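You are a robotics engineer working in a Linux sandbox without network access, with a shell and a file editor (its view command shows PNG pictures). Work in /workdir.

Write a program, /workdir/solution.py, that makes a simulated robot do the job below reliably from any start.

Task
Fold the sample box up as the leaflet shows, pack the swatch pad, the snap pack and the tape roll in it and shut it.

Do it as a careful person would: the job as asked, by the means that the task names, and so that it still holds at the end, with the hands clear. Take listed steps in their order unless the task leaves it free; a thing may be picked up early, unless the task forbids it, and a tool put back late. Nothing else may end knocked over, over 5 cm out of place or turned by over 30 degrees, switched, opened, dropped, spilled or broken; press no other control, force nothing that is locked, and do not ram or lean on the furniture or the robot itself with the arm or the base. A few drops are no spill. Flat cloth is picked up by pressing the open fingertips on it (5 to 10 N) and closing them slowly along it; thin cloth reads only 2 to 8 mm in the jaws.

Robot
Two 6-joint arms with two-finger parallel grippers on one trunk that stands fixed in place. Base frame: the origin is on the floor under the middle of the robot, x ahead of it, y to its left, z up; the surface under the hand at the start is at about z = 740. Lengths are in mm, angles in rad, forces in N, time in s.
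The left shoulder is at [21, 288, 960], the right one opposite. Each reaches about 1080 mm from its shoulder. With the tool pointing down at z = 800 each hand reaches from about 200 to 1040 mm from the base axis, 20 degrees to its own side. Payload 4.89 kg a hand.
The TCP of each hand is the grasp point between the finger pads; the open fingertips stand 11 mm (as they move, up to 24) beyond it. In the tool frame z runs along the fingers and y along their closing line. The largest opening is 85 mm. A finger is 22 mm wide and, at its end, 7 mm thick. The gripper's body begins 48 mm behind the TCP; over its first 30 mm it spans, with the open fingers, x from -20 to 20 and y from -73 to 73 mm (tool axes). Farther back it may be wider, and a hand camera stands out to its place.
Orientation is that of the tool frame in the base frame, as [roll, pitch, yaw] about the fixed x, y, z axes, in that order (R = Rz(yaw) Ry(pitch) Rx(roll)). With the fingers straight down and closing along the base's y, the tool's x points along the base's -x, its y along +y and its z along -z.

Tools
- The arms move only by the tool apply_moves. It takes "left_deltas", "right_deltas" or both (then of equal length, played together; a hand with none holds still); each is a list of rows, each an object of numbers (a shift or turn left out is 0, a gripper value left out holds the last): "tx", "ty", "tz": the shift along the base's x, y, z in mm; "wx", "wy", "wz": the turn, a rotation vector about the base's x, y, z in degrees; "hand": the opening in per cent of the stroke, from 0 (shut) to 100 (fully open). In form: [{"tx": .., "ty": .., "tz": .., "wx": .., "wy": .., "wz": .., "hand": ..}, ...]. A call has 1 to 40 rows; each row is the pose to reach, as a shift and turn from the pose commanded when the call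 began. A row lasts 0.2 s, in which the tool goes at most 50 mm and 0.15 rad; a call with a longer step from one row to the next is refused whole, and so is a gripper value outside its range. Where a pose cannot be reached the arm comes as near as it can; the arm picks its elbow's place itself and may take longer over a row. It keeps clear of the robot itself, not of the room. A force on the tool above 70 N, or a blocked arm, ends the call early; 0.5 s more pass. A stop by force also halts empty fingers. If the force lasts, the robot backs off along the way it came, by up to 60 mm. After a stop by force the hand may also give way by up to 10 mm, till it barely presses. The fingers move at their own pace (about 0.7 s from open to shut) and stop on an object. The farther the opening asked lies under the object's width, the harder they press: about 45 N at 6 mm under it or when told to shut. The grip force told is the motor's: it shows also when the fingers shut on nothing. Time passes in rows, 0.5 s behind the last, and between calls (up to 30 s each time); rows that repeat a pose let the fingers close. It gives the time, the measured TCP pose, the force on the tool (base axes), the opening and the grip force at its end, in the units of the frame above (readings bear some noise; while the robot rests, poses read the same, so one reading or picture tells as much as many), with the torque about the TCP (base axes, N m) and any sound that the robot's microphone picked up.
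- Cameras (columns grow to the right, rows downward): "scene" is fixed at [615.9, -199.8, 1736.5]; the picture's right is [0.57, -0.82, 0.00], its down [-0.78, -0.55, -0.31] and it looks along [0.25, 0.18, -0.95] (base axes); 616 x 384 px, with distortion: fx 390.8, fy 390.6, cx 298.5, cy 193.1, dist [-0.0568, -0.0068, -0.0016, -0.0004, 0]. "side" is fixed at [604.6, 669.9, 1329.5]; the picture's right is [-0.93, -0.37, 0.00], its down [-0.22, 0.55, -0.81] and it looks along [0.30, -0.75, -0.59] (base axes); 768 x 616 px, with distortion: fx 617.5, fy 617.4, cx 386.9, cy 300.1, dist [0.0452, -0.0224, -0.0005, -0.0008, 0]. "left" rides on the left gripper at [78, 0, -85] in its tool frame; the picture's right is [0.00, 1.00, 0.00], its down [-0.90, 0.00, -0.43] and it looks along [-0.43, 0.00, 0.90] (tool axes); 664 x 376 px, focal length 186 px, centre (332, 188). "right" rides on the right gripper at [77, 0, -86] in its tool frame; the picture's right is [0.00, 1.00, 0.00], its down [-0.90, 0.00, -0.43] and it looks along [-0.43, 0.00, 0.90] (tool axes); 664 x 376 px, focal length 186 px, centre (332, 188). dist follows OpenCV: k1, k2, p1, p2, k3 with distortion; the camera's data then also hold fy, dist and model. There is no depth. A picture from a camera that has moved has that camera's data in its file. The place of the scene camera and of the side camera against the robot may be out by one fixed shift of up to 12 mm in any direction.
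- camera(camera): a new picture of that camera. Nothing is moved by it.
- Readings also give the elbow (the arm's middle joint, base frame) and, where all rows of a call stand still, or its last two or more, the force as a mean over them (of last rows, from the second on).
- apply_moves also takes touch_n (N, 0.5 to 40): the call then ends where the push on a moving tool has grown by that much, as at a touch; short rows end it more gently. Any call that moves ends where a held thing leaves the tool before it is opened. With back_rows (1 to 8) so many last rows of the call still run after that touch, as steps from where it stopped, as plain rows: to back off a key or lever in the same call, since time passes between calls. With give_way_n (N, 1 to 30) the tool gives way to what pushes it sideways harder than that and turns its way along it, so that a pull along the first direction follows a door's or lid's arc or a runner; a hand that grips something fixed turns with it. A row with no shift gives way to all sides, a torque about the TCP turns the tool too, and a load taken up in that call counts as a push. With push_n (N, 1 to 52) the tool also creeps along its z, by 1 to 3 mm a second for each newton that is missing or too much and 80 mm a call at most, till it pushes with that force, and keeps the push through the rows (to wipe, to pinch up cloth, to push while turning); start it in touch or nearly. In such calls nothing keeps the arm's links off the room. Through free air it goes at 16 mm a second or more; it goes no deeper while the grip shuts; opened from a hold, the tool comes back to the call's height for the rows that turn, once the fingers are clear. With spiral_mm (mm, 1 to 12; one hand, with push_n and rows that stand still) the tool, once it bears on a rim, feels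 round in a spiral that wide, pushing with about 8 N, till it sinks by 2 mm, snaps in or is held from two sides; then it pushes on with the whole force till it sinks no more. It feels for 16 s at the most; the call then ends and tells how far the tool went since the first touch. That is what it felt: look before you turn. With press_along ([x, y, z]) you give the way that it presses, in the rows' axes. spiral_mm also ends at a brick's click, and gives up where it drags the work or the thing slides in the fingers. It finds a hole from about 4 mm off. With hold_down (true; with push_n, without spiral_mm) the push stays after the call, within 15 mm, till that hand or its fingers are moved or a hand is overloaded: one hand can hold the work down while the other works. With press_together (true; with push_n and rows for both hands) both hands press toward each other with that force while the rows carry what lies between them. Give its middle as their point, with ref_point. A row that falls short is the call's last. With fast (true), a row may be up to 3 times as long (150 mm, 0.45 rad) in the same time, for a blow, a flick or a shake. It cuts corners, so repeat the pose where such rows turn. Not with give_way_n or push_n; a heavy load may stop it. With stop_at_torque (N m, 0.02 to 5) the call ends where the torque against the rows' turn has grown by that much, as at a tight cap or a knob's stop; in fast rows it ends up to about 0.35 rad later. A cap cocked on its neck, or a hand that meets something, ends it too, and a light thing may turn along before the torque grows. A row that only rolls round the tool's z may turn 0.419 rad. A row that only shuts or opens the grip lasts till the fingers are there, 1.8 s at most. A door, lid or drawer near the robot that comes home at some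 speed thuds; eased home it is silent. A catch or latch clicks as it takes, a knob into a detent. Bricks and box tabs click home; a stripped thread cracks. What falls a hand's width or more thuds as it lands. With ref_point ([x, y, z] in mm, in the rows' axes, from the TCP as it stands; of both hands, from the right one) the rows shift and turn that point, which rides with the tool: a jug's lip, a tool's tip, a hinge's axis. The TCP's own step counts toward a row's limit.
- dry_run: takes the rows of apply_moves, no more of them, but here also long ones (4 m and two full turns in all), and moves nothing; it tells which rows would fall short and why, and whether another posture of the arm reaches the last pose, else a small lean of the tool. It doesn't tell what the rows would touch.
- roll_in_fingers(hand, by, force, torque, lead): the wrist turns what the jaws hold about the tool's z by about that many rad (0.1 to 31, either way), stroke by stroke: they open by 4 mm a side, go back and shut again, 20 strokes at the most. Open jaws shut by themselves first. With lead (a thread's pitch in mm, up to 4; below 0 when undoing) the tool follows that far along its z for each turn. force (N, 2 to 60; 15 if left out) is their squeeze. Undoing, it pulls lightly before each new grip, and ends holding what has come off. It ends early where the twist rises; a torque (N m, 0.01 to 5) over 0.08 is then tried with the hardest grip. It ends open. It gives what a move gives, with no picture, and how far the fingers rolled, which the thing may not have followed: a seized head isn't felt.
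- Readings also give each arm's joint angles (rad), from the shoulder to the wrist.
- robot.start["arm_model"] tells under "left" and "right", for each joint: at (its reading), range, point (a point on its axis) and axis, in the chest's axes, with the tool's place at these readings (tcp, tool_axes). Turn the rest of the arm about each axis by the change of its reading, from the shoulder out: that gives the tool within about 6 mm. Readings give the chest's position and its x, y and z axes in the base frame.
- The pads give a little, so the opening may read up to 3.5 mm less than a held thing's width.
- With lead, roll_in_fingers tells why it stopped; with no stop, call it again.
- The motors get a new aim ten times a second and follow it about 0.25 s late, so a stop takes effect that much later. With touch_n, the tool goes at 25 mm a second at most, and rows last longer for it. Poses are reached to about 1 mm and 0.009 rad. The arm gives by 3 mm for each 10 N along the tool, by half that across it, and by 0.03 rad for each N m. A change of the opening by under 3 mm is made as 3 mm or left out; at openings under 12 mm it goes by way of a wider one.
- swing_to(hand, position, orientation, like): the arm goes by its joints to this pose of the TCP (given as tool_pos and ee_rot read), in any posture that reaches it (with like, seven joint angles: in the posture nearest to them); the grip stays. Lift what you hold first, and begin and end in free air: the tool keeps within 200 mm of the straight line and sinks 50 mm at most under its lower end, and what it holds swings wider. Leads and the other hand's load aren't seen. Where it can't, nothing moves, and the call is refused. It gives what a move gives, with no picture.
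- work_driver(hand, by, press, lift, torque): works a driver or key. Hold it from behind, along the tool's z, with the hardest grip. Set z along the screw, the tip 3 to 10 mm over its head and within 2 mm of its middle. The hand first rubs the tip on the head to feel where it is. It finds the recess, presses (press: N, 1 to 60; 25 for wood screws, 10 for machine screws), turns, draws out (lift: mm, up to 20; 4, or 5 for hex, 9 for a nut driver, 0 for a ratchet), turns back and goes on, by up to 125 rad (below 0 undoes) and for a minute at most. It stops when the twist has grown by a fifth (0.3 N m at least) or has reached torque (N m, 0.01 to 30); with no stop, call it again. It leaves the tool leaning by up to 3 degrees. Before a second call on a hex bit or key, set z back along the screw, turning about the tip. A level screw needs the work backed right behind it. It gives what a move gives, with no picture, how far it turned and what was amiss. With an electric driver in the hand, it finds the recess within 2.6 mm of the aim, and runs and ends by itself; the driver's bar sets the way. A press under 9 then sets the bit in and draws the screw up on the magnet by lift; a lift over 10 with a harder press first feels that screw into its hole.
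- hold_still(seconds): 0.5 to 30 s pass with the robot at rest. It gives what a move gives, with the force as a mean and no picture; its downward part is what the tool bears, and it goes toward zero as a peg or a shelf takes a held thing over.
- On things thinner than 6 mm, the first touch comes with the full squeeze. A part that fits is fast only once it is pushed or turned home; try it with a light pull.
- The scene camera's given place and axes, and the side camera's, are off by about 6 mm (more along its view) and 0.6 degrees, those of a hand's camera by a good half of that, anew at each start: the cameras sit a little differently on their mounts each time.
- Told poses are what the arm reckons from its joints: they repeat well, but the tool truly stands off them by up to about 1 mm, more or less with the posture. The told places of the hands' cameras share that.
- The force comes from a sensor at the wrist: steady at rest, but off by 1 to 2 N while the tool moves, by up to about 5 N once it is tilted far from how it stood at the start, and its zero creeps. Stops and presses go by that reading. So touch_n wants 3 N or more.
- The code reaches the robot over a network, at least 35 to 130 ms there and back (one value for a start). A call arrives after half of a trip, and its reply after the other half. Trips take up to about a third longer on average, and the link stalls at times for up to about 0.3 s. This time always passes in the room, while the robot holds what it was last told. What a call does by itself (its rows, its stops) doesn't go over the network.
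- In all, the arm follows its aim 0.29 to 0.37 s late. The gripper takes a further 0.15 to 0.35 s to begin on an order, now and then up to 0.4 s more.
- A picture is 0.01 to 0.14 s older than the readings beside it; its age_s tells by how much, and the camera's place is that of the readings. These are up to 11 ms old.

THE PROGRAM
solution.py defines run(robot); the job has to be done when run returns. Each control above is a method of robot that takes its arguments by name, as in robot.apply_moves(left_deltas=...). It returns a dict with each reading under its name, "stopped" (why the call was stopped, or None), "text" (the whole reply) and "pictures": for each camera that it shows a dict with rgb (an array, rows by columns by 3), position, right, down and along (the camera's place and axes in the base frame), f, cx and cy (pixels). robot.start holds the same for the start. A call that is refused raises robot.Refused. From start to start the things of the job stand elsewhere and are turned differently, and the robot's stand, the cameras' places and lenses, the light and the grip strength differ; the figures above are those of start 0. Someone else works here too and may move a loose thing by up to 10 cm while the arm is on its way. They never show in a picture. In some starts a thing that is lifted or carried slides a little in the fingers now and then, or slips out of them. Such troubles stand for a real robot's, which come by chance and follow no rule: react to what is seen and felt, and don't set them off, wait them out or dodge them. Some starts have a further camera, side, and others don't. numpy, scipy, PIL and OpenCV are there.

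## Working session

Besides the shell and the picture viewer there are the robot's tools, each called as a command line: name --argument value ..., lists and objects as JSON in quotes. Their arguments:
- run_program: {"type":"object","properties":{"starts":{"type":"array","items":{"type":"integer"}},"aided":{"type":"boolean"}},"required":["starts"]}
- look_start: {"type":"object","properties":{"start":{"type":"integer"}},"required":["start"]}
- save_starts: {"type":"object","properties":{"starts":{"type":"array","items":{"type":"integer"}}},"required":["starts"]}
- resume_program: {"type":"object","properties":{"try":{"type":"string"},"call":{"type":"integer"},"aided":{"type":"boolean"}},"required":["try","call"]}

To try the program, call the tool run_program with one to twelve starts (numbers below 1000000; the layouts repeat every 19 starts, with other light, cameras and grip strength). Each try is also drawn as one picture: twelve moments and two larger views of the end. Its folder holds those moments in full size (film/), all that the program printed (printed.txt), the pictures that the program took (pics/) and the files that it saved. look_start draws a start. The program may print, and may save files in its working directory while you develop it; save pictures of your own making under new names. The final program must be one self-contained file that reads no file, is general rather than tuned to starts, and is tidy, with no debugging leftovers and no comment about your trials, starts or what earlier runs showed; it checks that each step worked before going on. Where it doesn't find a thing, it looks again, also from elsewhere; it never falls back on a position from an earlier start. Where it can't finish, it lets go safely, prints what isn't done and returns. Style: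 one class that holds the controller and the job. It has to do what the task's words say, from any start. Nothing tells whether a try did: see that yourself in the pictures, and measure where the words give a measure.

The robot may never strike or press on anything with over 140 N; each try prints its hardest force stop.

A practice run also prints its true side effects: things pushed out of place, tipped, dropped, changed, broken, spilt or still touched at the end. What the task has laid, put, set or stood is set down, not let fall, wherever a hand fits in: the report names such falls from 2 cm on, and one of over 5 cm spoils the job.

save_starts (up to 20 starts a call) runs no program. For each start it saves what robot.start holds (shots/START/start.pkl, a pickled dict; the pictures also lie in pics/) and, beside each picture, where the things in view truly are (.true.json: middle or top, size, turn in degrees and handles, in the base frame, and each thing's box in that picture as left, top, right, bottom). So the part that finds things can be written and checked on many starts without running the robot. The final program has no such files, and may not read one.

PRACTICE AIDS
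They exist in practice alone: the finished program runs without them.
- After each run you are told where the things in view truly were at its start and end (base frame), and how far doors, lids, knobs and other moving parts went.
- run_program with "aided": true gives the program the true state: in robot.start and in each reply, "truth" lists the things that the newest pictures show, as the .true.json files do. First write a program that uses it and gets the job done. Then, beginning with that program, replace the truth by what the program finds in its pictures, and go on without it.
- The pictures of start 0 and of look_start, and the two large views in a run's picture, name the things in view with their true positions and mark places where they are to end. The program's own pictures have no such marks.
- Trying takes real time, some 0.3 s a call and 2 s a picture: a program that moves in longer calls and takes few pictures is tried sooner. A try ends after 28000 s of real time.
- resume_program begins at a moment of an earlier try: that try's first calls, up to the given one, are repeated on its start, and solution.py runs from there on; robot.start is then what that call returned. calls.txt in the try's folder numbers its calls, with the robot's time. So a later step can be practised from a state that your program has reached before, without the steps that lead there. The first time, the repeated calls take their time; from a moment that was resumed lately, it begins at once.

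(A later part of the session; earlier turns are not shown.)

View /workdir/v/a.png

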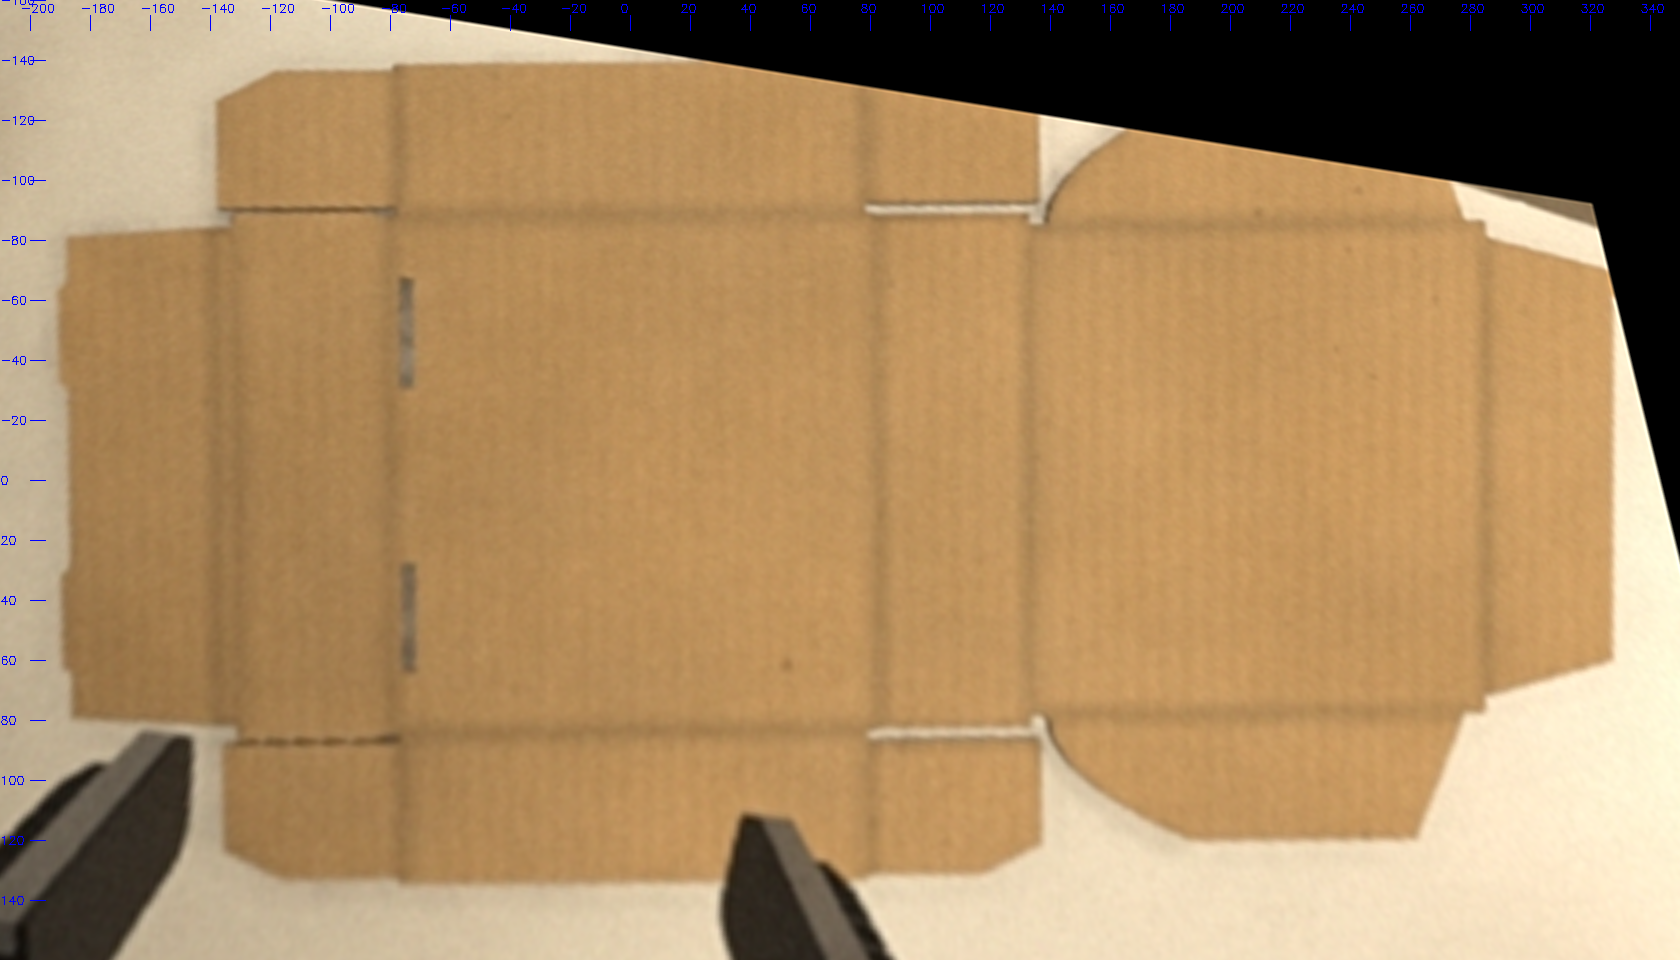

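View /workdir/v/b.png

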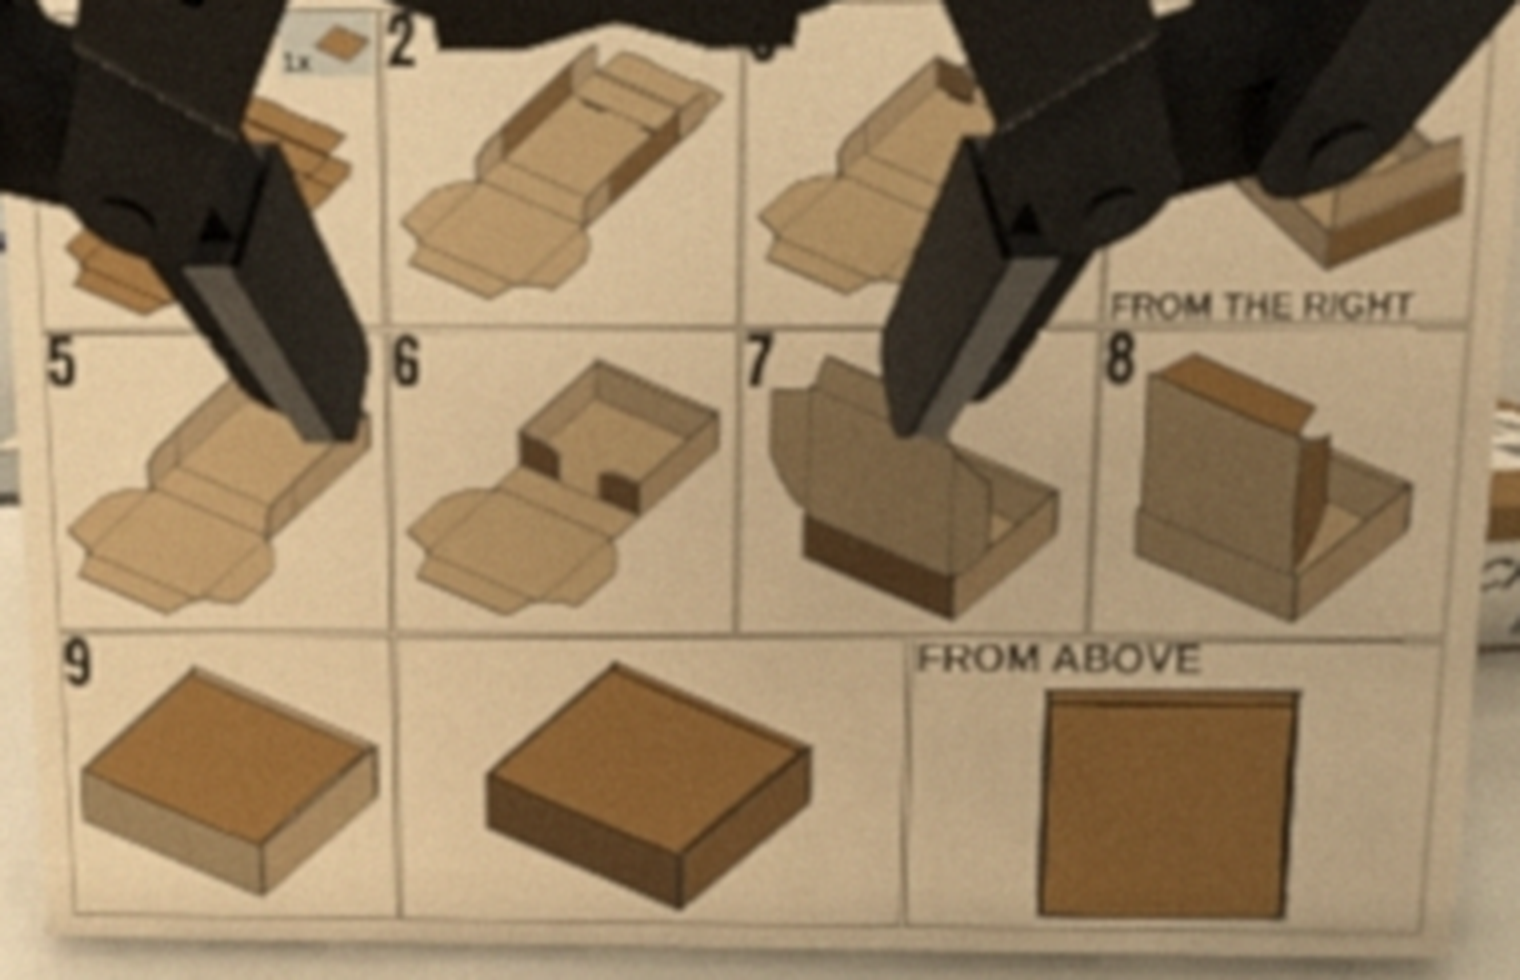

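```bash
cd /workdir
cat > lib.py <<'EOF'
import numpy as np
from scipy.spatial.transform import Rotation as Rot
np.set_printoptions(precision=1, suppress=True, linewidth=200)
DOWN = Rot.from_euler('xyz', [np.pi, 0, np.pi])
def rx(a): return Rot.from_euler('x', a, degrees=True)
def ry(a): return Rot.from_euler('y', a, degrees=True)
def rz(a): return Rot.from_euler('z', a, degrees=True)
SH={'sample box '+k:v for k,v in {'left side':'Ls','right side':'Rs','left front ear':'Lfe','right front ear':'Rfe','front wall':'FW','wall top':'WT','inner wall':'IW','left back ear':'Lbe','right back ear':'Rbe','back wall':'BW','lid':'Lid','left lid wing':'Lw','right lid wing':'Rw','lid flap':'Flap'}.items()}
class Dev:
    def __init__(s, robot):
        s.r = robot; s.o = robot.start; s.cmd = {}; s.n=0; s.T={}
        for h in ('left','right'): s.sync(h)
        s.note(s.o); s.frame()
    def note(s,o):
        s.o=o
        for t in o.get('truth',[]): s.T[t['name']]=t
    def frame(s, c=None, yaw=None):
        b=s.T.get('sample box')
        if c is None: c,yaw=b['centre'],b['yaw']
        s.c=np.array([c[0],c[1],740.]); s.B=rz(yaw)
    def sync(s,h):
        s.cmd[h]=(np.array(s.o[h+'_tool_pos'],float), Rot.from_euler('xyz', s.o[h+'_ee_rot']))
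    def P(s, p, R, off=(0,0,24)):
        """box-frame point for a tool-frame offset -> TCP pose"""
        R=s.B*R
        return (s.c+s.B.apply(p)-R.apply(off), R)
    def log(s,tag,hs=('left','right')):
        o=s.o; t=f'{s.n:3d} {tag:10s}'
        for h in hs:
            R=Rot.from_euler('xyz', o[h+'_ee_rot'])
            t+=f" {h[0]}{s.B.inv().apply(np.array(o[h+'_tool_pos'])+R.apply([0,0,24])-s.c)} F{s.B.inv().apply(o[h+'_wrist_force'])} g{o[h+'_finger_gap']:.0f}"
        for x in o.get('truth',[]):
            if x['name']=='sample box': t+=f" box{x['centre']} {x['yaw']} t{x['tilt']}"
        t+=' '+' '.join(f"{SH[x['name']]}={x['now']:.0f}" for x in o.get('truth',[]) if x['name'] in SH and abs(x['now'])>0.4)
        if o['stopped']: t+=' STOP '+str(o['stopped'])
        for k in o:
            if k.startswith(('left_','right_','chest','text','stopped','time_s','truth','pictures')) or 'allow a turn' in k: continue
            t+=f' [{k}: {o[k]}]'
        print(t)
    def move(s, tag='', v=40, w=0.13, grip=None, hold=0, quiet=False, kw={}, **paths):
        """paths: hand -> pose or list of poses (equal length)"""
        paths={h:(p if isinstance(p,list) else [p]) for h,p in paths.items()}
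        grip=grip or {}
        for h in grip:
            if h not in paths: paths[h]=[s.cmd[h]]
        m=max(len(p) for p in paths.values())
        paths={h:p+[p[-1]]*(m-len(p)) for h,p in paths.items()}
        seq={h:[] for h in paths}; cur={h:s.cmd[h] for h in paths}
        for i in range(m):
            n=1
            for h in paths:
                p,R=paths[h][i]; n=max(n,int(np.ceil(max(np.linalg.norm(p-cur[h][0])/v,(R*cur[h][1].inv()).magnitude()/w)-1e-6)))
            for h in paths:
                p,R=paths[h][i]; p0,R0=cur[h]; rv=(R*R0.inv()).as_rotvec()
                seq[h]+=[(p0+(p-p0)*k/n, Rot.from_rotvec(rv*k/n)*R0) for k in range(1,n+1)]
                cur[h]=(p,R)
        for h in seq: seq[h]+=[seq[h][-1]]*hold
        N=len(next(iter(seq.values())))
        for a in range(0,N,40):
            args={}
            for h in seq:
                p0,R0=s.cmd[h]; rows=[]
                for p,R in seq[h][a:a+40]:
                    r=dict(zip(('tx','ty','tz','wx','wy','wz'),map(float,np.r_[p-p0,(R*R0.inv()).as_rotvec(degrees=True)])))
                    if h in grip: r['hand']=float(grip[h])
                    rows.append(r)
                args[h+'_deltas']=rows
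            s.note(s.r.apply_moves(**args,**kw)); s.n+=1
            short=any('reach' in k or 'short' in k for k in s.o)
            for h in seq:
                if s.o['stopped'] or short or 'push_n' in kw: s.sync(h)
                else: s.cmd[h]=seq[h][a:a+40][-1]
            if s.o['stopped'] or short: break
        if not quiet or s.o['stopped'] or short: s.log(tag,tuple(paths))
        return s.o
    def rel(s,h,d):
        return (s.cmd[h][0]+s.B.apply(d), s.cmd[h][1])
    def pic(s,cam):
        s.note(s.r.camera(camera=cam)); s.n+=1; s.log('pic '+cam,())
        return s.o['pictures'][cam]
    def wait(s,t,hs=()):
        s.note(s.r.hold_still(seconds=t)); s.n+=1; s.log('wait',hs)
def lean(az, tilt, yaw=0):
    """tool down, turned by yaw about z, then leaned so that the wrist lies toward azimuth az"""
    a=np.radians(az)
    return Rot.from_rotvec(np.radians(tilt)*np.array([-np.sin(a),np.cos(a),0]))*rz(yaw)*DOWN
EOF
cat > solution.py <<'EOF'
import sys; sys.path.insert(0,'/workdir')
from lib import *
def run(robot):
    d=Dev(robot); P=d.P
    RL=lean(90,30,-90); RR=lean(-90,0,90)
    d.move('up',left=P([30,50,80],RL),right=P([-150,-50,80],RR),grip={'left':0,'right':0})
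    d.move('near',left=P([30,50,20],RL),right=P([-150,-50,10],RR))
    d.move('touch',left=P([30,50,-5],RL),v=3,kw=dict(touch_n=5))
    d.move('hold',left=[d.cmd['left']]*3,kw=dict(push_n=15,hold_down=True))
    d.move('touch',right=P([-148,-50,-5],RR),v=2,kw=dict(touch_n=4))
    d.wait(0.5,('left','right'))
    d.move('up',right=d.rel('right',[0,0,2]),hold=2)
    d.move('side',right=d.rel('right',[10,0,0]),v=1,kw=dict(touch_n=4))
    d.wait(0.5,('left','right'))
    d.pic('side')
    for i in range(8):
        a0,a1=np.radians([4*i,4*i+4])
        d.move('lift',right=d.rel('right',50*np.array([np.cos(a0)-np.cos(a1),0,np.sin(a1)-np.sin(a0)])),v=2,hold=2)
    d.pic('side'); d.pic('right')
EOF
cat > sheet.py <<'EOF'
import sys,glob,os
from PIL import Image, ImageDraw
# usage: sheet.py [run] [pattern] [crop x0,y0,x1,y1] [cols] [width]
runs=sorted(glob.glob('/workdir/runs/*'))
a=sys.argv[1:]+['']*5
run=[r for r in runs if os.path.basename(r).startswith(a[0])][-1]
fs=[]
for p in (a[1] or '*').split(','): fs+=sorted(glob.glob(f'{run}/pics/{p}.png'))
fs=[f for f in fs if '/000_' not in f]
cols=int(a[3] or 3); w=int(a[4] or 500)
ims=[]
for f in fs:
    im=Image.open(f).convert('RGB')
    if a[2]: im=im.crop(tuple(map(int,a[2].split(','))))
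    im=im.resize((w,int(w*im.size[1]/im.size[0])),Image.LANCZOS); ImageDraw.Draw(im).text((3,3),os.path.basename(f),fill=(255,0,0)); ims.append(im)
h=max(i.size[1] for i in ims); cols=min(cols,len(ims))
W=Image.new('RGB',(cols*w,h*((len(ims)+cols-1)//cols)))
for j,im in enumerate(ims): W.paste(im,((j%cols)*w,(j//cols)*h))
W.save('/workdir/v/a.png'); print(run,len(ims),W.size)
EOF
```

```text
(no output)
```

run_program --starts '[18]' --aided true

```text
start 18: the program ran to its end; ended at 29 s after 20 calls; force stops 0; side effects: trim box is still touched; picture: runs/003_start18/film.png
truly, at the start (base frame, mm): sample box middle [738.0, -57.0, 741.0], turned 1.0 degrees; swatch pad middle [846.0, 361.0, 749.0], turned 60.0 degrees; sample box inside top [738.0, -56.0, 743.0], turned 1.0 degrees; snap pack middle [933.0, -284.0, 749.0], turned -60.0 degrees; tape roll middle [806.0, -370.0, 750.0], turned 26.0 degrees; sample box left lid wing middle [633.0, 154.0, 741.0], turned to 0.0 degrees (shut 90.0, open 0.0); sample box lid flap middle [734.0, 249.0, 741.0], turned to 0.0 degrees (shut 90.0, open 0.0); sample box lid middle [735.0, 152.0, 741.0], turned to 0.0 degrees (shut 90.0, open 0.0); sample box left front ear middle [627.0, -166.0, 741.0], turned to -0.0 degrees (shut 90.0, open 0.0); sample box left back ear middle [624.0, 48.0, 741.0], turned to 0.0 degrees (shut 90.0, open 0.0); sample box inner wall middle [740.0, -222.0, 741.0], turned to -0.0 degrees (shut 90.0, open 0.0); sample box wall top middle [739.0, -193.0, 741.0], turned to -0.0 degrees (shut 90.0, open 0.0); sample box front wall middle [739.0, -165.0, 741.0], turned to -0.0 degrees (shut 90.0, open 0.0); sample box right lid wing middle [837.0, 157.0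, 741.0], turned to 0.0 degrees (shut 90.0, open 0.0); sample box back wall middle [736.0, 50.0, 741.0], turned to -0.0 degrees (shut 90.0, open 0.0); sample box left side middle [626.0, -59.0, 741.0], turned to 0.0 degrees (shut 90.0, open 0.0)
truly, at the end (base frame, mm): sample box middle [738.0, -60.0, 741.0], turned 1.0 degrees; swatch pad middle [846.0, 361.0, 749.0], turned 60.0 degrees; sample box inside top [738.0, -58.0, 743.0], turned 1.0 degrees; snap pack middle [933.0, -284.0, 749.0], turned -60.0 degrees; tape roll middle [806.0, -370.0, 750.0], turned 26.0 degrees; sample box back wall middle [737.0, 48.0, 741.0], turned to 0.0 degrees (shut 90.0, open 0.0); sample box left side middle [626.0, -61.0, 742.0], turned to 0.0 degrees (shut 90.0, open 0.0); sample box left front ear middle [627.0, -168.0, 742.0], turned to 0.0 degrees (shut 90.0, open 0.0); sample box right back ear middle [849.0, 48.0, 742.0], turned to 0.0 degrees (shut 90.0, open 0.0); sample box right side middle [850.0, -59.0, 742.0], turned to 0.0 degrees (shut 90.0, open 0.0); sample box left back ear middle [625.0, 46.0, 742.0], turned to 0.0 degrees (shut 90.0, open 0.0); sample box lid middle [736.0, 150.0, 742.0], turned to -0.0 degrees (shut 90.0, open 0.0); sample box front wall middle [739.0, -167.0, 742.0], turned to -0.0 degrees (shut 90.0, open 0.0); sample box wall top middle [740.0, -196.0, 742.0], turned to -0.0 degrees (shut 90.0, open 0.0); sample box right lid wing middle [838.0, 154.0, 741.0], turned to 0.0 degrees (shut 90.0, open 0.0); sample box inner wall middle [740.0, -224.0, 742.0], turned to -0.0 degrees (shut 90.0, open 0.0)
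truly, parts that move: sample box left lid wing turns from 90 (shut) to 0 (open) degrees: 0 at the start, 0 to 0 on the way, 0 at the end; sample box lid flap turns from 90 (shut) to 0 (open) degrees: 0 at the start, 0 to 0 on the way, 0 at the end; sample box lid turns from 90 (shut) to 0 (open) degrees: 0 at the start, 0 to 0 on the way, -0 at the end; sample box left front ear turns from 90 (shut) to 0 (open) degrees: -0 at the start, -0 to -0 on the way, 0 at the end; sample box left back ear turns from 90 (shut) to 0 (open) degrees: 0 at the start, 0 to 0 on the way, 0 at the end; sample box inner wall turns from 90 (shut) to 0 (open) degrees: -0 at the start, -0 to -0 on the way, -0 at the end; sample box wall top turns from 90 (shut) to 0 (open) degrees: -0 at the start, -0 to -0 on the way, -0 at the end; sample box front wall turns from 90 (shut) to 0 (open) degrees: -0 at the start, -0 to -0 on the way, -0 at the end
  1 up         l[29.7 49.8 79.6] F[0.1 0.3 1.3] g0 r[-149.8  -50.3   80.2] F[0.3 0.1 0.4] g0 box[738.0, -57.0, 741.0] 1.0 t0 
  2 near       l[30.5 50.  20. ] F[-1.5  0.2  1.2] g0 r[-149.9  -49.9   10. ] F[0.1 0.1 0.3] g0 box[738.0, -57.0, 741.0] 1.0 t0 
  3 touch      l[30.4 49.8  8.8] F[-0.8  1.2  3. ] g0 box[738.0, -57.0, 741.0] 1.0 t0  STOP stopped in row 7 (left hand): the force on the tool changed by as much as was asked; the commanded pose now lies on the row's line, as far along as the tool got
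  4 hold       l[30.4 48.7  8.6] F[-1.5  5.  13.1] g0 box[738.0, -58.0, 741.0] 1.0 t0 
  5 touch      r[-148.9  -50.2   -0.1] F[-0.1  0.3  0.6] g0 box[738.0, -58.0, 741.0] 1.0 t0  STOP stopped in row 8 (right hand): the force on the tool changed by as much as was asked; the commanded pose now lies on the row's line, as far along as the tool got
  6 wait       l[30.5 48.4  8.6] F[-2.1  5.3 13.4] g0 r[-148.9  -50.1    0.2] F[-0.2  0.2  0.6] g0 box[738.0, -59.0, 741.0] 1.0 t0 
  7 up         r[-149.2  -50.     1.3] F[-0.6  0.2  0.1] g0 box[738.0, -59.0, 741.0] 1.0 t0 
  8 side       r[-141.1  -50.2    2.8] F[ 0.5 -0.3  1.8] g0 box[738.0, -59.0, 741.0] 1.0 t0  STOP stopped in row 10 (right hand): the force on the tool changed by as much as was asked; the commanded pose now lies on the row's line, as far along as the tool got
  9 wait       l[30.8 48.2  8.5] F[-1.6  4.4 13.2] g0 r[-141.3  -50.2    2.7] F[ 0.6 -0.2  2.1] g0 box[738.0, -59.0, 741.0] 1.0 t0 
 10 pic side   box[738.0, -59.0, 741.0] 1.0 t0  [taken: ]
 11 lift       r[-141.8  -49.8    5.2] F[-0.5  0.  -0.2] g0 box[738.0, -59.0, 741.0] 1.0 t0 
 12 lift       r[-141.2  -50.4    8.6] F[ 0.   0.  -0.1] g0 box[738.0, -59.0, 741.0] 1.0 t0 
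 13 lift       r[-140.8  -49.9   12.4] F[-0.4  0.2 -0.3] g0 box[738.0, -59.0, 741.0] 1.0 t0 
 14 lift       r[-139.6  -50.7   15.3] F[ 0.1  0.5 -0.3] g0 box[738.0, -59.0, 741.0] 1.0 t0 
 15 lift       r[-138.6  -50.1   18.6] F[-0.4  0.4 -0.7] g0 box[738.0, -59.0, 741.0] 1.0 t0 
 16 lift       r[-138.1  -50.4   21.7] F[ 0.1 -0.2 -0.2] g0 box[738.0, -60.0, 741.0] 1.0 t0 
 17 lift       r[-136.3  -50.5   25.2] F[ 0.   0.2 -0.4] g0 box[738.0, -60.0, 741.0] 1.0 t0 
 18 lift       r[-134.4  -50.8   28.2] F[-0.1  0.3 -0.5] g0 box[738.0, -60.0, 741.0] 1.0 t0 
 19 pic side   box[738.0, -60.0, 741.0] 1.0 t0  [taken: ]
 20 pic right  box[738.0, -60.0, 741.0] 1.0 t0  [taken: ]
```

```bash
cd /workdir; python3 - <<'EOF'
s=open('lib.py').read()
s=s.replace("        print(t)\n","        open('log.txt','a').write(t+'\\n')\n")
s=s.replace("t+=' STOP '+str(o['stopped'])","t+=' STOP '+('touch' if 'as much as was asked' in o['stopped'] else o['stopped'])")
s=s.replace("'truth','pictures'))","'truth','pictures','taken'))")
s=s.replace("""t+=f" box{x['centre']} {x['yaw']} t{x['tilt']}\"""","""t+=f" box{s.B.inv().apply(np.array(x['centre'])-s.c).round().astype(int)} {x['yaw']:.0f}"+(f" t{x['tilt']}" if x['tilt'] else '')""")
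s=s.replace("def lean(az","def say(*a): open('log.txt','a').write(' '.join(map(str,a))+'\\n')\ndef lean(az")
open('lib.py','w').write(s)
EOF
cat > solution.py <<'EOF'
import sys; sys.path.insert(0,'/workdir')
from lib import *
def run(robot):
    d=Dev(robot); P=d.P
    RL=lean(90,30,-90)
    d.move('up',left=P([30,60,80],RL),right=P([-150,-50,80],lean(-90,0,90)),grip={'left':0,'right':0})
    d.move('near',left=P([30,60,14],RL))
    d.move('touch',left=P([30,60,-5],RL),v=2,kw=dict(touch_n=5))
    d.move('hold',left=d.rel('left',[0,0,-4]),v=2,hold=3)
    for name,R,g,off in [('A',lean(180,0,90),0,(0,7,24)),('B',lean(180,0,0),0,(-11,0,24)),('C',lean(180,-8,90),0,(0,7,24)),('D',lean(180,6,90),50,(0,-21,22))]:
        say('---',name, R.apply(off))
        if name!='D' and R.apply(off)[0]<0: off=(-off[0],-off[1],off[2])
        if name=='D' and R.apply(off)[0]>0: off=(-off[0],-off[1],off[2])
        d.move('up',right=P([-143,-50,30],R,off),grip={'right':g},hold=3,quiet=True)
        d.move('near',right=P([-143,-50,6],R,off),quiet=True)
        d.move('touch',right=P([-143,-50,-8],R,off),v=1.5,kw=dict(touch_n=4))
        d.move('press',right=d.rel('right',[0,0,-0.5]),hold=3)
        for i in range(5):
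            d.move('side',right=d.rel('right',[3.5 if i==0 else 1.3,0,0]),hold=3)
        for i in range(4):
            a0,a1=np.radians([3*i,3*i+3])
            d.move('lift',right=d.rel('right',50*np.array([np.cos(a0)-np.cos(a1),0,np.sin(a1)-np.sin(a0)])),v=2,hold=2)
        d.pic('side')
        d.move('back',right=d.rel('right',[-10,0,0]),hold=3)
EOF
```

```text
(no output)
```

run_program --starts '[18]' --aided true

```text
start 18: the program ran to its end; ended at 102 s after 64 calls; force stops 0; side effects: trim box is still touched; picture: runs/004_start18/film.png
truly, at the start (base frame, mm): sample box middle [738.0, -57.0, 741.0], turned 1.0 degrees; swatch pad middle [846.0, 361.0, 749.0], turned 60.0 degrees; sample box inside top [738.0, -56.0, 743.0], turned 1.0 degrees; snap pack middle [933.0, -284.0, 749.0], turned -60.0 degrees; tape roll middle [806.0, -370.0, 750.0], turned 26.0 degrees; sample box left lid wing middle [633.0, 154.0, 741.0], turned to 0.0 degrees (shut 90.0, open 0.0); sample box lid flap middle [734.0, 249.0, 741.0], turned to 0.0 degrees (shut 90.0, open 0.0); sample box lid middle [735.0, 152.0, 741.0], turned to 0.0 degrees (shut 90.0, open 0.0); sample box left front ear middle [627.0, -166.0, 741.0], turned to -0.0 degrees (shut 90.0, open 0.0); sample box left back ear middle [624.0, 48.0, 741.0], turned to 0.0 degrees (shut 90.0, open 0.0); sample box inner wall middle [740.0, -222.0, 741.0], turned to -0.0 degrees (shut 90.0, open 0.0); sample box wall top middle [739.0, -193.0, 741.0], turned to -0.0 degrees (shut 90.0, open 0.0); sample box front wall middle [739.0, -165.0, 741.0], turned to -0.0 degrees (shut 90.0, open 0.0); sample box right lid wing middle [837.0, 157.0, 741.0], turned to 0.0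 degrees (shut 90.0, open 0.0); sample box back wall middle [736.0, 50.0, 741.0], turned to -0.0 degrees (shut 90.0, open 0.0); sample box left side middle [626.0, -59.0, 741.0], turned to 0.0 degrees (shut 90.0, open 0.0)
truly, at the end (base frame, mm): sample box middle [741.0, -57.0, 742.0], turned 2.0 degrees; swatch pad middle [846.0, 361.0, 749.0], turned 60.0 degrees; sample box inside top [741.0, -55.0, 743.0], turned 2.0 degrees; snap pack middle [933.0, -284.0, 749.0], turned -60.0 degrees; tape roll middle [806.0, -370.0, 750.0], turned 26.0 degrees; sample box back wall middle [738.0, 50.0, 741.0], turned to -0.0 degrees (shut 90.0, open 0.0); sample box left side middle [629.0, -60.0, 742.0], turned to 0.0 degrees (shut 90.0, open 0.0); sample box left front ear middle [632.0, -168.0, 742.0], turned to 0.0 degrees (shut 90.0, open 0.0); sample box right back ear middle [850.0, 53.0, 742.0], turned to 0.0 degrees (shut 90.0, open 0.0); sample box right side middle [853.0, -54.0, 742.0], turned to 0.0 degrees (shut 90.0, open 0.0); sample box lid middle [735.0, 152.0, 741.0], turned to 0.0 degrees (shut 90.0, open 0.0); sample box front wall middle [744.0, -164.0, 741.0], turned to -0.0 degrees (shut 90.0, open 0.0); sample box left back ear middle [626.0, 47.0, 742.0], turned to 0.0 degrees (shut 90.0, open 0.0); sample box wall top middle [745.0, -193.0, 741.0], turned to -0.0 degrees (shut 90.0, open 0.0); sample box right lid wing middle [837.0, 158.0, 742.0], turned to 0.0 degrees (shut 90.0, open 0.0); sample box inner wall middle [745.0, -222.0, 741.0], turned to 0.0 degrees (shut 90.0, open 0.0)
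truly, parts that move: sample box left lid wing turns from 90 (shut) to 0 (open) degrees: 0 at the start, 0 to 0 on the way, 0 at the end; sample box lid flap turns from 90 (shut) to 0 (open) degrees: 0 at the start, 0 to 0 on the way, 0 at the end; sample box lid turns from 90 (shut) to 0 (open) degrees: 0 at the start, 0 to 0 on the way, 0 at the end; sample box left front ear turns from 90 (shut) to 0 (open) degrees: -0 at the start, -0 to -0 on the way, 0 at the end; sample box left back ear turns from 90 (shut) to 0 (open) degrees: 0 at the start, 0 to 0 on the way, 0 at the end; sample box inner wall turns from 90 (shut) to 0 (open) degrees: -0 at the start, -0 to -0 on the way, 0 at the end; sample box wall top turns from 90 (shut) to 0 (open) degrees: -0 at the start, -0 to -0 on the way, -0 at the end; sample box front wall turns from 90 (shut) to 0 (open) degrees: -0 at the start, -0 to -0 on the way, -0 at the end
```

```bash
cd /workdir; cat > L <<'EOF'
#!/bin/bash
r=$(ls -d /workdir/runs/${1}* | tail -1); echo $r; cat $r/log.txt; tail -5 $r/printed.txt | cut -c1-200
EOF
chmod +x L; ./L
```

```text
/workdir/runs/004_start18
  1 up         l[30.2 60.3 80.5] F[0.  0.3 1.3] g0 r[-150.2  -50.6   80.2] F[0.3 0.1 0.4] g0 box[0 0 1] 1 
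  2 near       l[30.3 60.2 14. ] F[-1.5  0.2  1.3] g0 box[0 0 1] 1 
  3 touch      l[30.  60.3  8.7] F[-0.4  0.3  2.2] g0 box[0 0 1] 1  STOP touch
  4 hold       l[30.1 60.3  8.4] F[-2.4  0.7  9.1] g0 box[0 0 1] 1 
--- A [ -7.   0. -24.]
  7 touch      r[-150.3  -50.7   -0.2] F[0.1 0.2 0.7] g0 box[0 0 1] 1  STOP touch
  8 press      r[-150.3  -50.7   -0.2] F[-0.4 -0.2  3.1] g0 box[0 0 1] 1 
  9 side       r[-147.5  -50.3   -0.2] F[-2.6 -0.1  4. ] g0 box[0 0 1] 1 
 10 side       r[-146.1  -50.2   -0.3] F[-2.9  0.7  4.1] g0 box[0 0 1] 1 
 11 side       r[-144.4  -50.2   -0.3] F[-2.5  0.1  4. ] g0 box[0 0 1] 1 
 12 side       r[-143.4  -50.3   -0.2] F[-2.7  1.2  3.4] g0 box[0 0 2] 1 
 13 side       r[-142.   -50.3   -0.3] F[-3.4 -0.4  3.9] g0 box[2 0 1] 1 
 14 lift       r[-141.8  -50.2    1.8] F[-0.2 -0.1 -0.1] g0 box[2 0 1] 1 
 15 lift       r[-141.3  -50.4    4.6] F[-0.2  0.4 -0.5] g0 box[2 0 1] 1 
 16 lift       r[-141.3  -50.5    6.7] F[-0.6  0.  -0.4] g0 box[2 0 1] 1 
 17 lift       r[-140.3  -51.1    9.4] F[-0.2  0.1 -0.1] g0 box[2 0 1] 1 
 18 pic side   box[2 0 1] 1 
 19 back       r[-150.6  -50.5    9.4] F[ 0.8 -0.3  0.2] g0 box[2 0 1] 1 
--- B [ 11.   0. -24.]
 22 touch      r[-154.   -49.6   -0.3] F[-0.1 -0.2  1.1] g0 box[2 0 1] 1  STOP touch
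 23 press      r[-154.   -49.5   -0.3] F[-0.5  0.4  0.7] g0 box[2 0 1] 1 
 24 side       r[-150.4  -49.6    0. ] F[-2.  -0.3  2.9] g0 box[2 0 1] 1 
 25 side       r[-149.3  -49.7   -0.1] F[-2.1  0.5  3.2] g0 box[2 0 1] 1 
 26 side       r[-148.4  -49.8   -0.2] F[-2.2 -0.8  3.7] g0 box[2 0 1] 1 
 27 side       r[-146.7  -49.8   -0.2] F[-2.5  0.3  4. ] g0 box[2 0 1] 1 
 28 side       r[-145.7  -49.7   -0.2] F[-3.  -0.6  4.2] g0 box[2 0 1] 1 
 29 lift       r[-145.5  -49.9    1.8] F[-0.5  0.1  0.2] g0 box[3 0 1] 2 
 30 lift       r[-144.9  -50.1    4.6] F[ 0.1 -0.1 -0.2] g0 box[3 0 1] 2 
 31 lift       r[-144.8  -49.7    7. ] F[ 0.4  0.2 -0.3] g0 box[3 0 1] 2 
 32 lift       r[-143.8  -50.1    9.7] F[ 0.3  0.2 -0.1] g0 box[3 0 1] 2 
 33 pic side   box[3 0 1] 2 
 34 back       r[-153.9  -49.9    9.6] F[0.2 0.1 0.4] g0 box[3 0 1] 2 
--- C [-10.3   0.  -22.8]
 37 touch      r[-149.6  -50.3    0.4] F[1.  0.5 1.4] g0 box[3 0 1] 2  STOP touch
 38 press      r[-149.6  -50.3    0.4] F[0.4 0.4 0.9] g0 box[3 0 2] 2 
 39 side       r[-146.1  -49.9    0.4] F[-1.7  0.1  3.3] g0 box[3 0 2] 2 
 40 side       r[-145.4  -49.9    0.1] F[-1.9  1.   3.3] g0 box[3 0 2] 2 
 41 side       r[-143.4  -49.8    0.3] F[-2.   0.   3.7] g0 box[3 0 2] 2 
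 42 side       r[-143.   -50.1    0.3] F[-2.   0.6  3.7] g0 box[3 0 2] 2 
 43 side       r[-140.6  -50.     0.3] F[-2.   0.2  3.6] g0 box[3 0 2] 2 
 44 lift       r[-140.7  -50.1    2.4] F[-0.1  0.3  0.4] g0 box[3 0 2] 2 
 45 lift       r[-140.7  -50.2    5.2] F[ 0.3  0.1 -0.2] g0 box[3 0 2] 2 
 46 lift       r[-140.5  -50.6    7.7] F[ 0.2  0.6 -0.2] g0 box[3 0 2] 2 
 47 lift       r[-139.7  -50.6   10.1] F[ 0.5  0.3 -0.6] g0 box[3 0 2] 2 
 48 pic side   box[3 0 2] 2 
 49 back       r[-149.6  -50.3   10.4] F[ 0.6  0.7 -0.1] g0 box[3 0 2] 2 
--- D [ 23.2  -0.  -19.7]
 52 touch      r[-122.   -50.3    0.8] F[-0.4  0.2  1.2] g43 box[3 0 2] 2  STOP touch
 53 press      r[-121.8  -50.3    0.9] F[0.  0.4 0.6] g43 box[3 0 2] 2 
 54 side       r[-119.   -50.     0.5] F[-1.8 -0.3  3.3] g44 box[3 0 2] 2 
 55 side       r[-117.3  -49.6    0.8] F[-0.4 -0.2  0.7] g43 box[3 0 2] 2 
 56 side       r[-116.5  -50.     0.5] F[-1.9  0.5  3.2] g43 box[3 0 2] 2 
 57 side       r[-114.3  -49.9    0.8] F[-0.5  0.1  0.5] g43 box[3 0 2] 2 
 58 side       r[-113.7  -50.5    0.4] F[-1.7  1.   2.8] g43 box[3 0 2] 2 
 59 lift       r[-113.3  -49.5    2.9] F[-0.4 -0.1 -0.1] g43 box[3 0 2] 2 
 60 lift       r[-113.3  -49.7    5.7] F[-0.3  0.1  0.2] g43 box[3 0 2] 2 
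 61 lift       r[-112.1  -50.4    7.5] F[-0.4 -0.3  0.3] g43 box[3 0 2] 2 
 62 lift       r[-112.2  -50.3   10.3] F[-0.5 -0.3 -0.2] g43 box[3 0 2] 2 
 63 pic side   box[3 0 2] 2 
 64 back       r[-122.2  -50.4   10. ] F[ 0.1 -0.3  0.2] g43 box[3 0 2] 2 
```

```bash
cd /workdir; cat > solution.py <<'EOF'
import sys; sys.path.insert(0,'/workdir')
from lib import *
def run(robot):
    d=Dev(robot); P=d.P
    RL=lean(90,30,-90)
    d.move('up',left=P([40,0,80],RL),right=P([-150,-10,80],lean(-90,0,90)),grip={'left':0,'right':0})
    d.move('near',left=P([40,5,14],RL))
    d.move('touch',left=P([40,5,-5],RL),v=2,kw=dict(touch_n=5))
    d.move('hold',left=d.rel('left',[0,0,-8]),v=2,hold=3)
    for name,R,g,off in [('A',lean(180,0,90),0,(0,7,24)),('B',lean(180,0,0),0,(-11,0,24)),('C',lean(180,-8,90),0,(0,7,24)),('D',lean(180,4,90),0,(0,7,24))]:
        if R.apply(off)[0]-R.apply([0,0,24])[0]<0: off=(-off[0],-off[1],off[2])
        say('---',name, R.apply(off))
        d.frame()
        d.move('up',right=P([-143,0,30],R,off),grip={'right':g},hold=3,quiet=True)
        d.move('near',right=P([-143,0,6],R,off),quiet=True)
        d.move('touch',right=P([-143,0,-8],R,off),v=1.5,kw=dict(touch_n=4))
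        d.move('press',right=d.rel('right',[0,0,-0.5]),hold=3)
        for i in range(4):
            d.move('side',right=d.rel('right',[5 if i==0 else 1.3,0,0]),hold=3)
        for i in range(4):
            a0,a1=np.radians([3*i,3*i+3])
            d.move('lift',right=d.rel('right',50*np.array([np.cos(a0)-np.cos(a1),0,np.sin(a1)-np.sin(a0)])),v=2,hold=2)
        d.pic('side')
        d.move('back',right=d.rel('right',[-10,0,0]),hold=3)
EOF
```

```text
(no output)
```

run_program --starts '[18]' --aided true

```text
start 18: the program ran to its end; ended at 98 s after 60 calls; force stops 0; side effects: trim box is still touched; picture: runs/005_start18/film.png
truly, at the start (base frame, mm): sample box middle [738.0, -57.0, 741.0], turned 1.0 degrees; swatch pad middle [846.0, 361.0, 749.0], turned 60.0 degrees; sample box inside top [738.0, -56.0, 743.0], turned 1.0 degrees; snap pack middle [933.0, -284.0, 749.0], turned -60.0 degrees; tape roll middle [806.0, -370.0, 750.0], turned 26.0 degrees; sample box left lid wing middle [633.0, 154.0, 741.0], turned to 0.0 degrees (shut 90.0, open 0.0); sample box lid flap middle [734.0, 249.0, 741.0], turned to 0.0 degrees (shut 90.0, open 0.0); sample box lid middle [735.0, 152.0, 741.0], turned to 0.0 degrees (shut 90.0, open 0.0); sample box left front ear middle [627.0, -166.0, 741.0], turned to -0.0 degrees (shut 90.0, open 0.0); sample box left back ear middle [624.0, 48.0, 741.0], turned to 0.0 degrees (shut 90.0, open 0.0); sample box inner wall middle [740.0, -222.0, 741.0], turned to -0.0 degrees (shut 90.0, open 0.0); sample box wall top middle [739.0, -193.0, 741.0], turned to -0.0 degrees (shut 90.0, open 0.0); sample box front wall middle [739.0, -165.0, 741.0], turned to -0.0 degrees (shut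 90.0, open 0.0); sample box right lid wing middle [837.0, 157.0, 741.0], turned to 0.0 degrees (shut 90.0, open 0.0); sample box back wall middle [736.0, 50.0, 741.0], turned to -0.0 degrees (shut 90.0, open 0.0); sample box left side middle [626.0, -59.0, 741.0], turned to 0.0 degrees (shut 90.0, open 0.0)
truly, at the end (base frame, mm): sample box middle [749.0, -56.0, 742.0], turned 2.0 degrees; swatch pad middle [846.0, 361.0, 749.0], turned 60.0 degrees; sample box inside top [749.0, -54.0, 743.0], turned 2.0 degrees; snap pack middle [933.0, -284.0, 749.0], turned -60.0 degrees; tape roll middle [806.0, -370.0, 750.0], turned 26.0 degrees; sample box left side middle [637.0, -60.0, 742.0], turned to 0.1 degrees (shut 90.0, open 0.0); sample box right side middle [861.0, -52.0, 742.0], turned to 0.0 degrees (shut 90.0, open 0.0); sample box back wall middle [745.0, 51.0, 741.0], turned to -0.0 degrees (shut 90.0, open 0.0); sample box left front ear middle [641.0, -167.0, 742.0], turned to -0.0 degrees (shut 90.0, open 0.0); sample box left back ear middle [633.0, 47.0, 742.0], turned to 0.0 degrees (shut 90.0, open 0.0); sample box right back ear middle [857.0, 55.0, 742.0], turned to 0.0 degrees (shut 90.0, open 0.0); sample box front wall middle [753.0, -163.0, 742.0], turned to 0.0 degrees (shut 90.0, open 0.0); sample box right front ear middle [865.0, -159.0, 742.0], turned to 0.0 degrees (shut 90.0, open 0.0); sample box wall top middle [754.0, -192.0, 742.0], turned to -0.0 degrees (shut 90.0, open 0.0); sample box inner wall middle [755.0, -220.0, 742.0], turned to -0.0 degrees (shut 90.0, open 0.0); sample box lid middle [742.0, 153.0, 741.0], turned to 0.0 degrees (shut 90.0, open 0.0)
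truly, parts that move: sample box left lid wing turns from 90 (shut) to 0 (open) degrees: 0 at the start, 0 to 0 on the way, 0 at the end; sample box lid flap turns from 90 (shut) to 0 (open) degrees: 0 at the start, 0 to 0 on the way, 0 at the end; sample box lid turns from 90 (shut) to 0 (open) degrees: 0 at the start, 0 to 0 on the way, 0 at the end; sample box left front ear turns from 90 (shut) to 0 (open) degrees: -0 at the start, -0 to -0 on the way, -0 at the end; sample box left back ear turns from 90 (shut) to 0 (open) degrees: 0 at the start, 0 to 0 on the way, 0 at the end; sample box inner wall turns from 90 (shut) to 0 (open) degrees: -0 at the start, -0 to -0 on the way, -0 at the end; sample box wall top turns from 90 (shut) to 0 (open) degrees: -0 at the start, -0 to -0 on the way, -0 at the end; sample box front wall turns from 90 (shut) to 0 (open) degrees: -0 at the start, -0 to -0 on the way, 0 at the end
```

```bash
cd /workdir; ./L
```

```text
/workdir/runs/005_start18
  1 up         l[39.9  0.4 79.7] F[0.  0.7 1.3] g0 r[-149.9  -10.4   80.3] F[ 0.3 -0.2  0.5] g0 box[0 0 1] 1 
  2 near       l[40.3  4.5 13.7] F[-1.4 -0.3  1.6] g0 box[0 0 1] 1 
  3 touch      l[40.2  4.5  9.1] F[-0.6  0.9  1.8] g0 box[0 0 1] 1  STOP touch
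  4 hold       l[40.3  4.6  8.7] F[-4.7  2.3 16.2] g0 box[0 0 1] 1 
--- A [  7.  -0. -24.]
  7 touch      r[-149.4   -0.2   -0.3] F[-0.4 -0.4  0.5] g0 box[0 0 1] 1  STOP touch
  8 press      r[-148.8   -0.5   -0.3] F[-1.4  0.   3.1] g0 box[0 0 1] 1 
  9 side       r[-144.9   -0.6   -0.3] F[-2.2  0.   2.9] g0 box[0 0 1] 1 
 10 side       r[-143.4   -0.5   -0.3] F[-3.2  0.2  3.1] g0 box[0 0 1] 1 
 11 side       r[-141.9   -0.5   -0.4] F[-3.7 -0.   3.2] g0 box[1 0 1] 1 
 12 side       r[-140.4   -0.4   -0.2] F[-3.  -0.1  2.8] g0 box[3 0 1] 1 
 13 lift       r[-140.3   -0.4    1.8] F[-0.6  0.2  0. ] g0 box[3 0 1] 1 
 14 lift       r[-140.8   -0.1    5.4] F[-0.  -0.5 -0.4] g0 box[3 0 1] 1 
 15 lift       r[-140.1   -0.7    7.6] F[-0.2 -0.1 -0.1] g0 box[3 0 1] 1 
 16 lift       r[-140.2   -0.5   10.5] F[-0.1  0.2 -0.5] g0 box[3 0 1] 1 
 17 pic side   box[3 0 1] 1 
 18 back       r[-149.7   -0.4   10.3] F[ 0.3  0.1 -0.3] g0 box[3 0 1] 1 
--- B [ 11.   0. -24.]
 21 touch      r[-154.5   -0.2   -0.3] F[0.2 0.4 0.9] g0 box[0 0 1] 1  STOP touch
 22 press      r[-154.5   -0.1   -0.3] F[-0.5  0.3  0.5] g0 box[0 0 1] 1 
 23 side       r[-150.     0.2   -0.1] F[-2.2  0.5  2.9] g0 box[0 0 2] 1 
 24 side       r[-148.1    0.1   -0.1] F[-2.  -0.3  3.2] g0 box[0 0 2] 1 
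 25 side       r[-147.4   -0.    -0.2] F[-2.3  0.9  3.1] g0 box[1 0 2] 1 
 26 side       r[-146.    -0.1   -0.3] F[-2.5  0.8  3. ] g0 box[3 0 2] 1 
 27 lift       r[-145.8   -0.3    1.9] F[ 0.1  0.1 -0.3] g0 box[3 0 2] 1 
 28 lift       r[-145.4   -0.4    4.5] F[ 0.3  0.4 -0.3] g0 box[3 0 2] 1 
 29 lift       r[-145.3    0.     7. ] F[ 0.1 -0.2 -0.3] g0 box[3 0 2] 1 
 30 lift       r[-144.    -0.1    9.1] F[ 0.   0.4 -0.6] g0 box[3 0 2] 1 
 31 pic side   box[3 0 2] 1 
 32 back       r[-154.2   -0.1    9.8] F[0.3 0.1 0.4] g0 box[3 0 2] 1 
--- C [  3.6  -0.  -24.7]
 35 touch      r[-149.7   -0.1    0.3] F[0.7 0.4 0.9] g0 box[0 0 1] 1  STOP touch
 36 press      r[-149.7   -0.1    0.3] F[0.7 0.3 1.2] g0 box[0 0 1] 1 
 37 side       r[-145.3   -0.     0.4] F[-1.5  0.4  3.6] g0 box[0 0 2] 1 
 38 side       r[-144.1    0.1    0.2] F[-2.  -0.2  4.4] g0 box[0 0 2] 1 
 39 side       r[-142.7    0.     0.2] F[-2.2  0.4  4. ] g0 box[1 0 2] 2 
 40 side       r[-141.2    0.1    0.4] F[-2.7  0.5  4.4] g0 box[3 1 2] 2 
 41 lift       r[-141.1    0.1    2.4] F[ 0.5 -0.   0.2] g0 box[3 1 1] 2 
 42 lift       r[-140.7   -0.2    5.2] F[ 0.4  0.3 -0.1] g0 box[3 1 1] 2 
 43 lift       r[-140.6   -0.1    7.2] F[ 0.3  0.7 -0.2] g0 box[3 1 2] 2 
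 44 lift       r[-139.8   -0.8    9.8] F[ 0.3  0.1 -0.3] g0 box[3 1 1] 2 
 45 pic side   box[3 1 1] 2 
 46 back       r[-149.8   -0.5   10. ] F[ 0.7 -0.1  0.2] g0 box[3 1 2] 2 
--- D [  8.7  -0.  -23.5]
 49 touch      r[-150.3   -0.1    0.1] F[ 0.3 -0.2  1.2] g0 box[0 0 1] 2  STOP touch
 50 press      r[-150.3   -0.1    0.2] F[ 0.2 -0.   0.8] g0 box[0 0 1] 2 
 51 side       r[-145.7    0.4    0.3] F[-2.1 -0.6  2.8] g0 box[0 0 2] 2 
 52 side       r[-144.2   -0.5   -0. ] F[-1.9  0.4  2.4] g0 box[0 0 2] 2 
 53 side       r[-143.5   -0.2    0.2] F[-1.9 -0.7  2.8] g0 box[0 0 2] 2 
 54 side       r[-141.1   -0.1    0.1] F[-2.1 -0.   3.1] g0 box[2 0 2] 2 
 55 lift       r[-141.8    0.2    2.2] F[-0.1 -0.4 -0.1] g0 box[2 0 1] 2 
 56 lift       r[-141.1   -0.4    5. ] F[ 0.3 -0.1  0.2] g0 box[2 0 1] 2 
 57 lift       r[-141.1   -0.4    7.8] F[ 0.   0.1 -0.6] g0 box[2 0 1] 2 
 58 lift       r[-140.2   -0.6    9.6] F[-0.1  0.2 -0.3] g0 box[2 0 2] 2 
 59 pic side   box[2 0 2] 2 
 60 back       r[-150.    -0.6    9.9] F[ 0.4 -0.1  0.3] g0 box[2 0 2] 2 
```

```bash
cd /workdir; sed -i 's/s.log(tag,tuple(paths))/s.log(tag)/' lib.py; cat > solution.py <<'EOF'
import sys; sys.path.insert(0,'/workdir')
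from lib import *
def run(robot):
    d=Dev(robot); P=d.P
    RL=lean(90,30,-90)
    d.move('up',left=P([40,0,80],RL),right=P([-150,-10,80],lean(-90,0,90)),grip={'left':0,'right':0})
    d.move('near',left=P([40,5,14],RL))
    d.move('touch',left=P([40,5,-5],RL),v=2,kw=dict(touch_n=5))
    d.move('hold',left=[d.cmd['left']]*5,kw=dict(push_n=25,hold_down=True,press_along=[0,0,-1]))
    for name,R,g,off in [('A',lean(180,0,90),0,(0,7,24)),('B',lean(180,0,0),0,(-11,0,24))]:
        if R.apply(off)[0]-R.apply([0,0,24])[0]<0: off=(-off[0],-off[1],off[2])
        say('---',name, R.apply(off))
        d.frame()
        d.move('up',right=P([-143,0,30],R,off),grip={'right':g},hold=3,quiet=True)
        d.move('near',right=P([-143,0,6],R,off),quiet=True)
        d.move('touch',right=P([-143,0,-8],R,off),v=1.5,kw=dict(touch_n=4))
        for i in range(4):
            d.move('side',right=d.rel('right',[5 if i==0 else 1.3,0,0]),hold=3)
        for i in range(4):
            a0,a1=np.radians([3*i,3*i+3])
            d.move('lift',right=d.rel('right',50*np.array([np.cos(a0)-np.cos(a1),0,np.sin(a1)-np.sin(a0)])),v=2,hold=2)
        d.pic('side')
        d.move('back',right=d.rel('right',[-10,0,0]),hold=3)
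EOF
```

```text
(no output)
```

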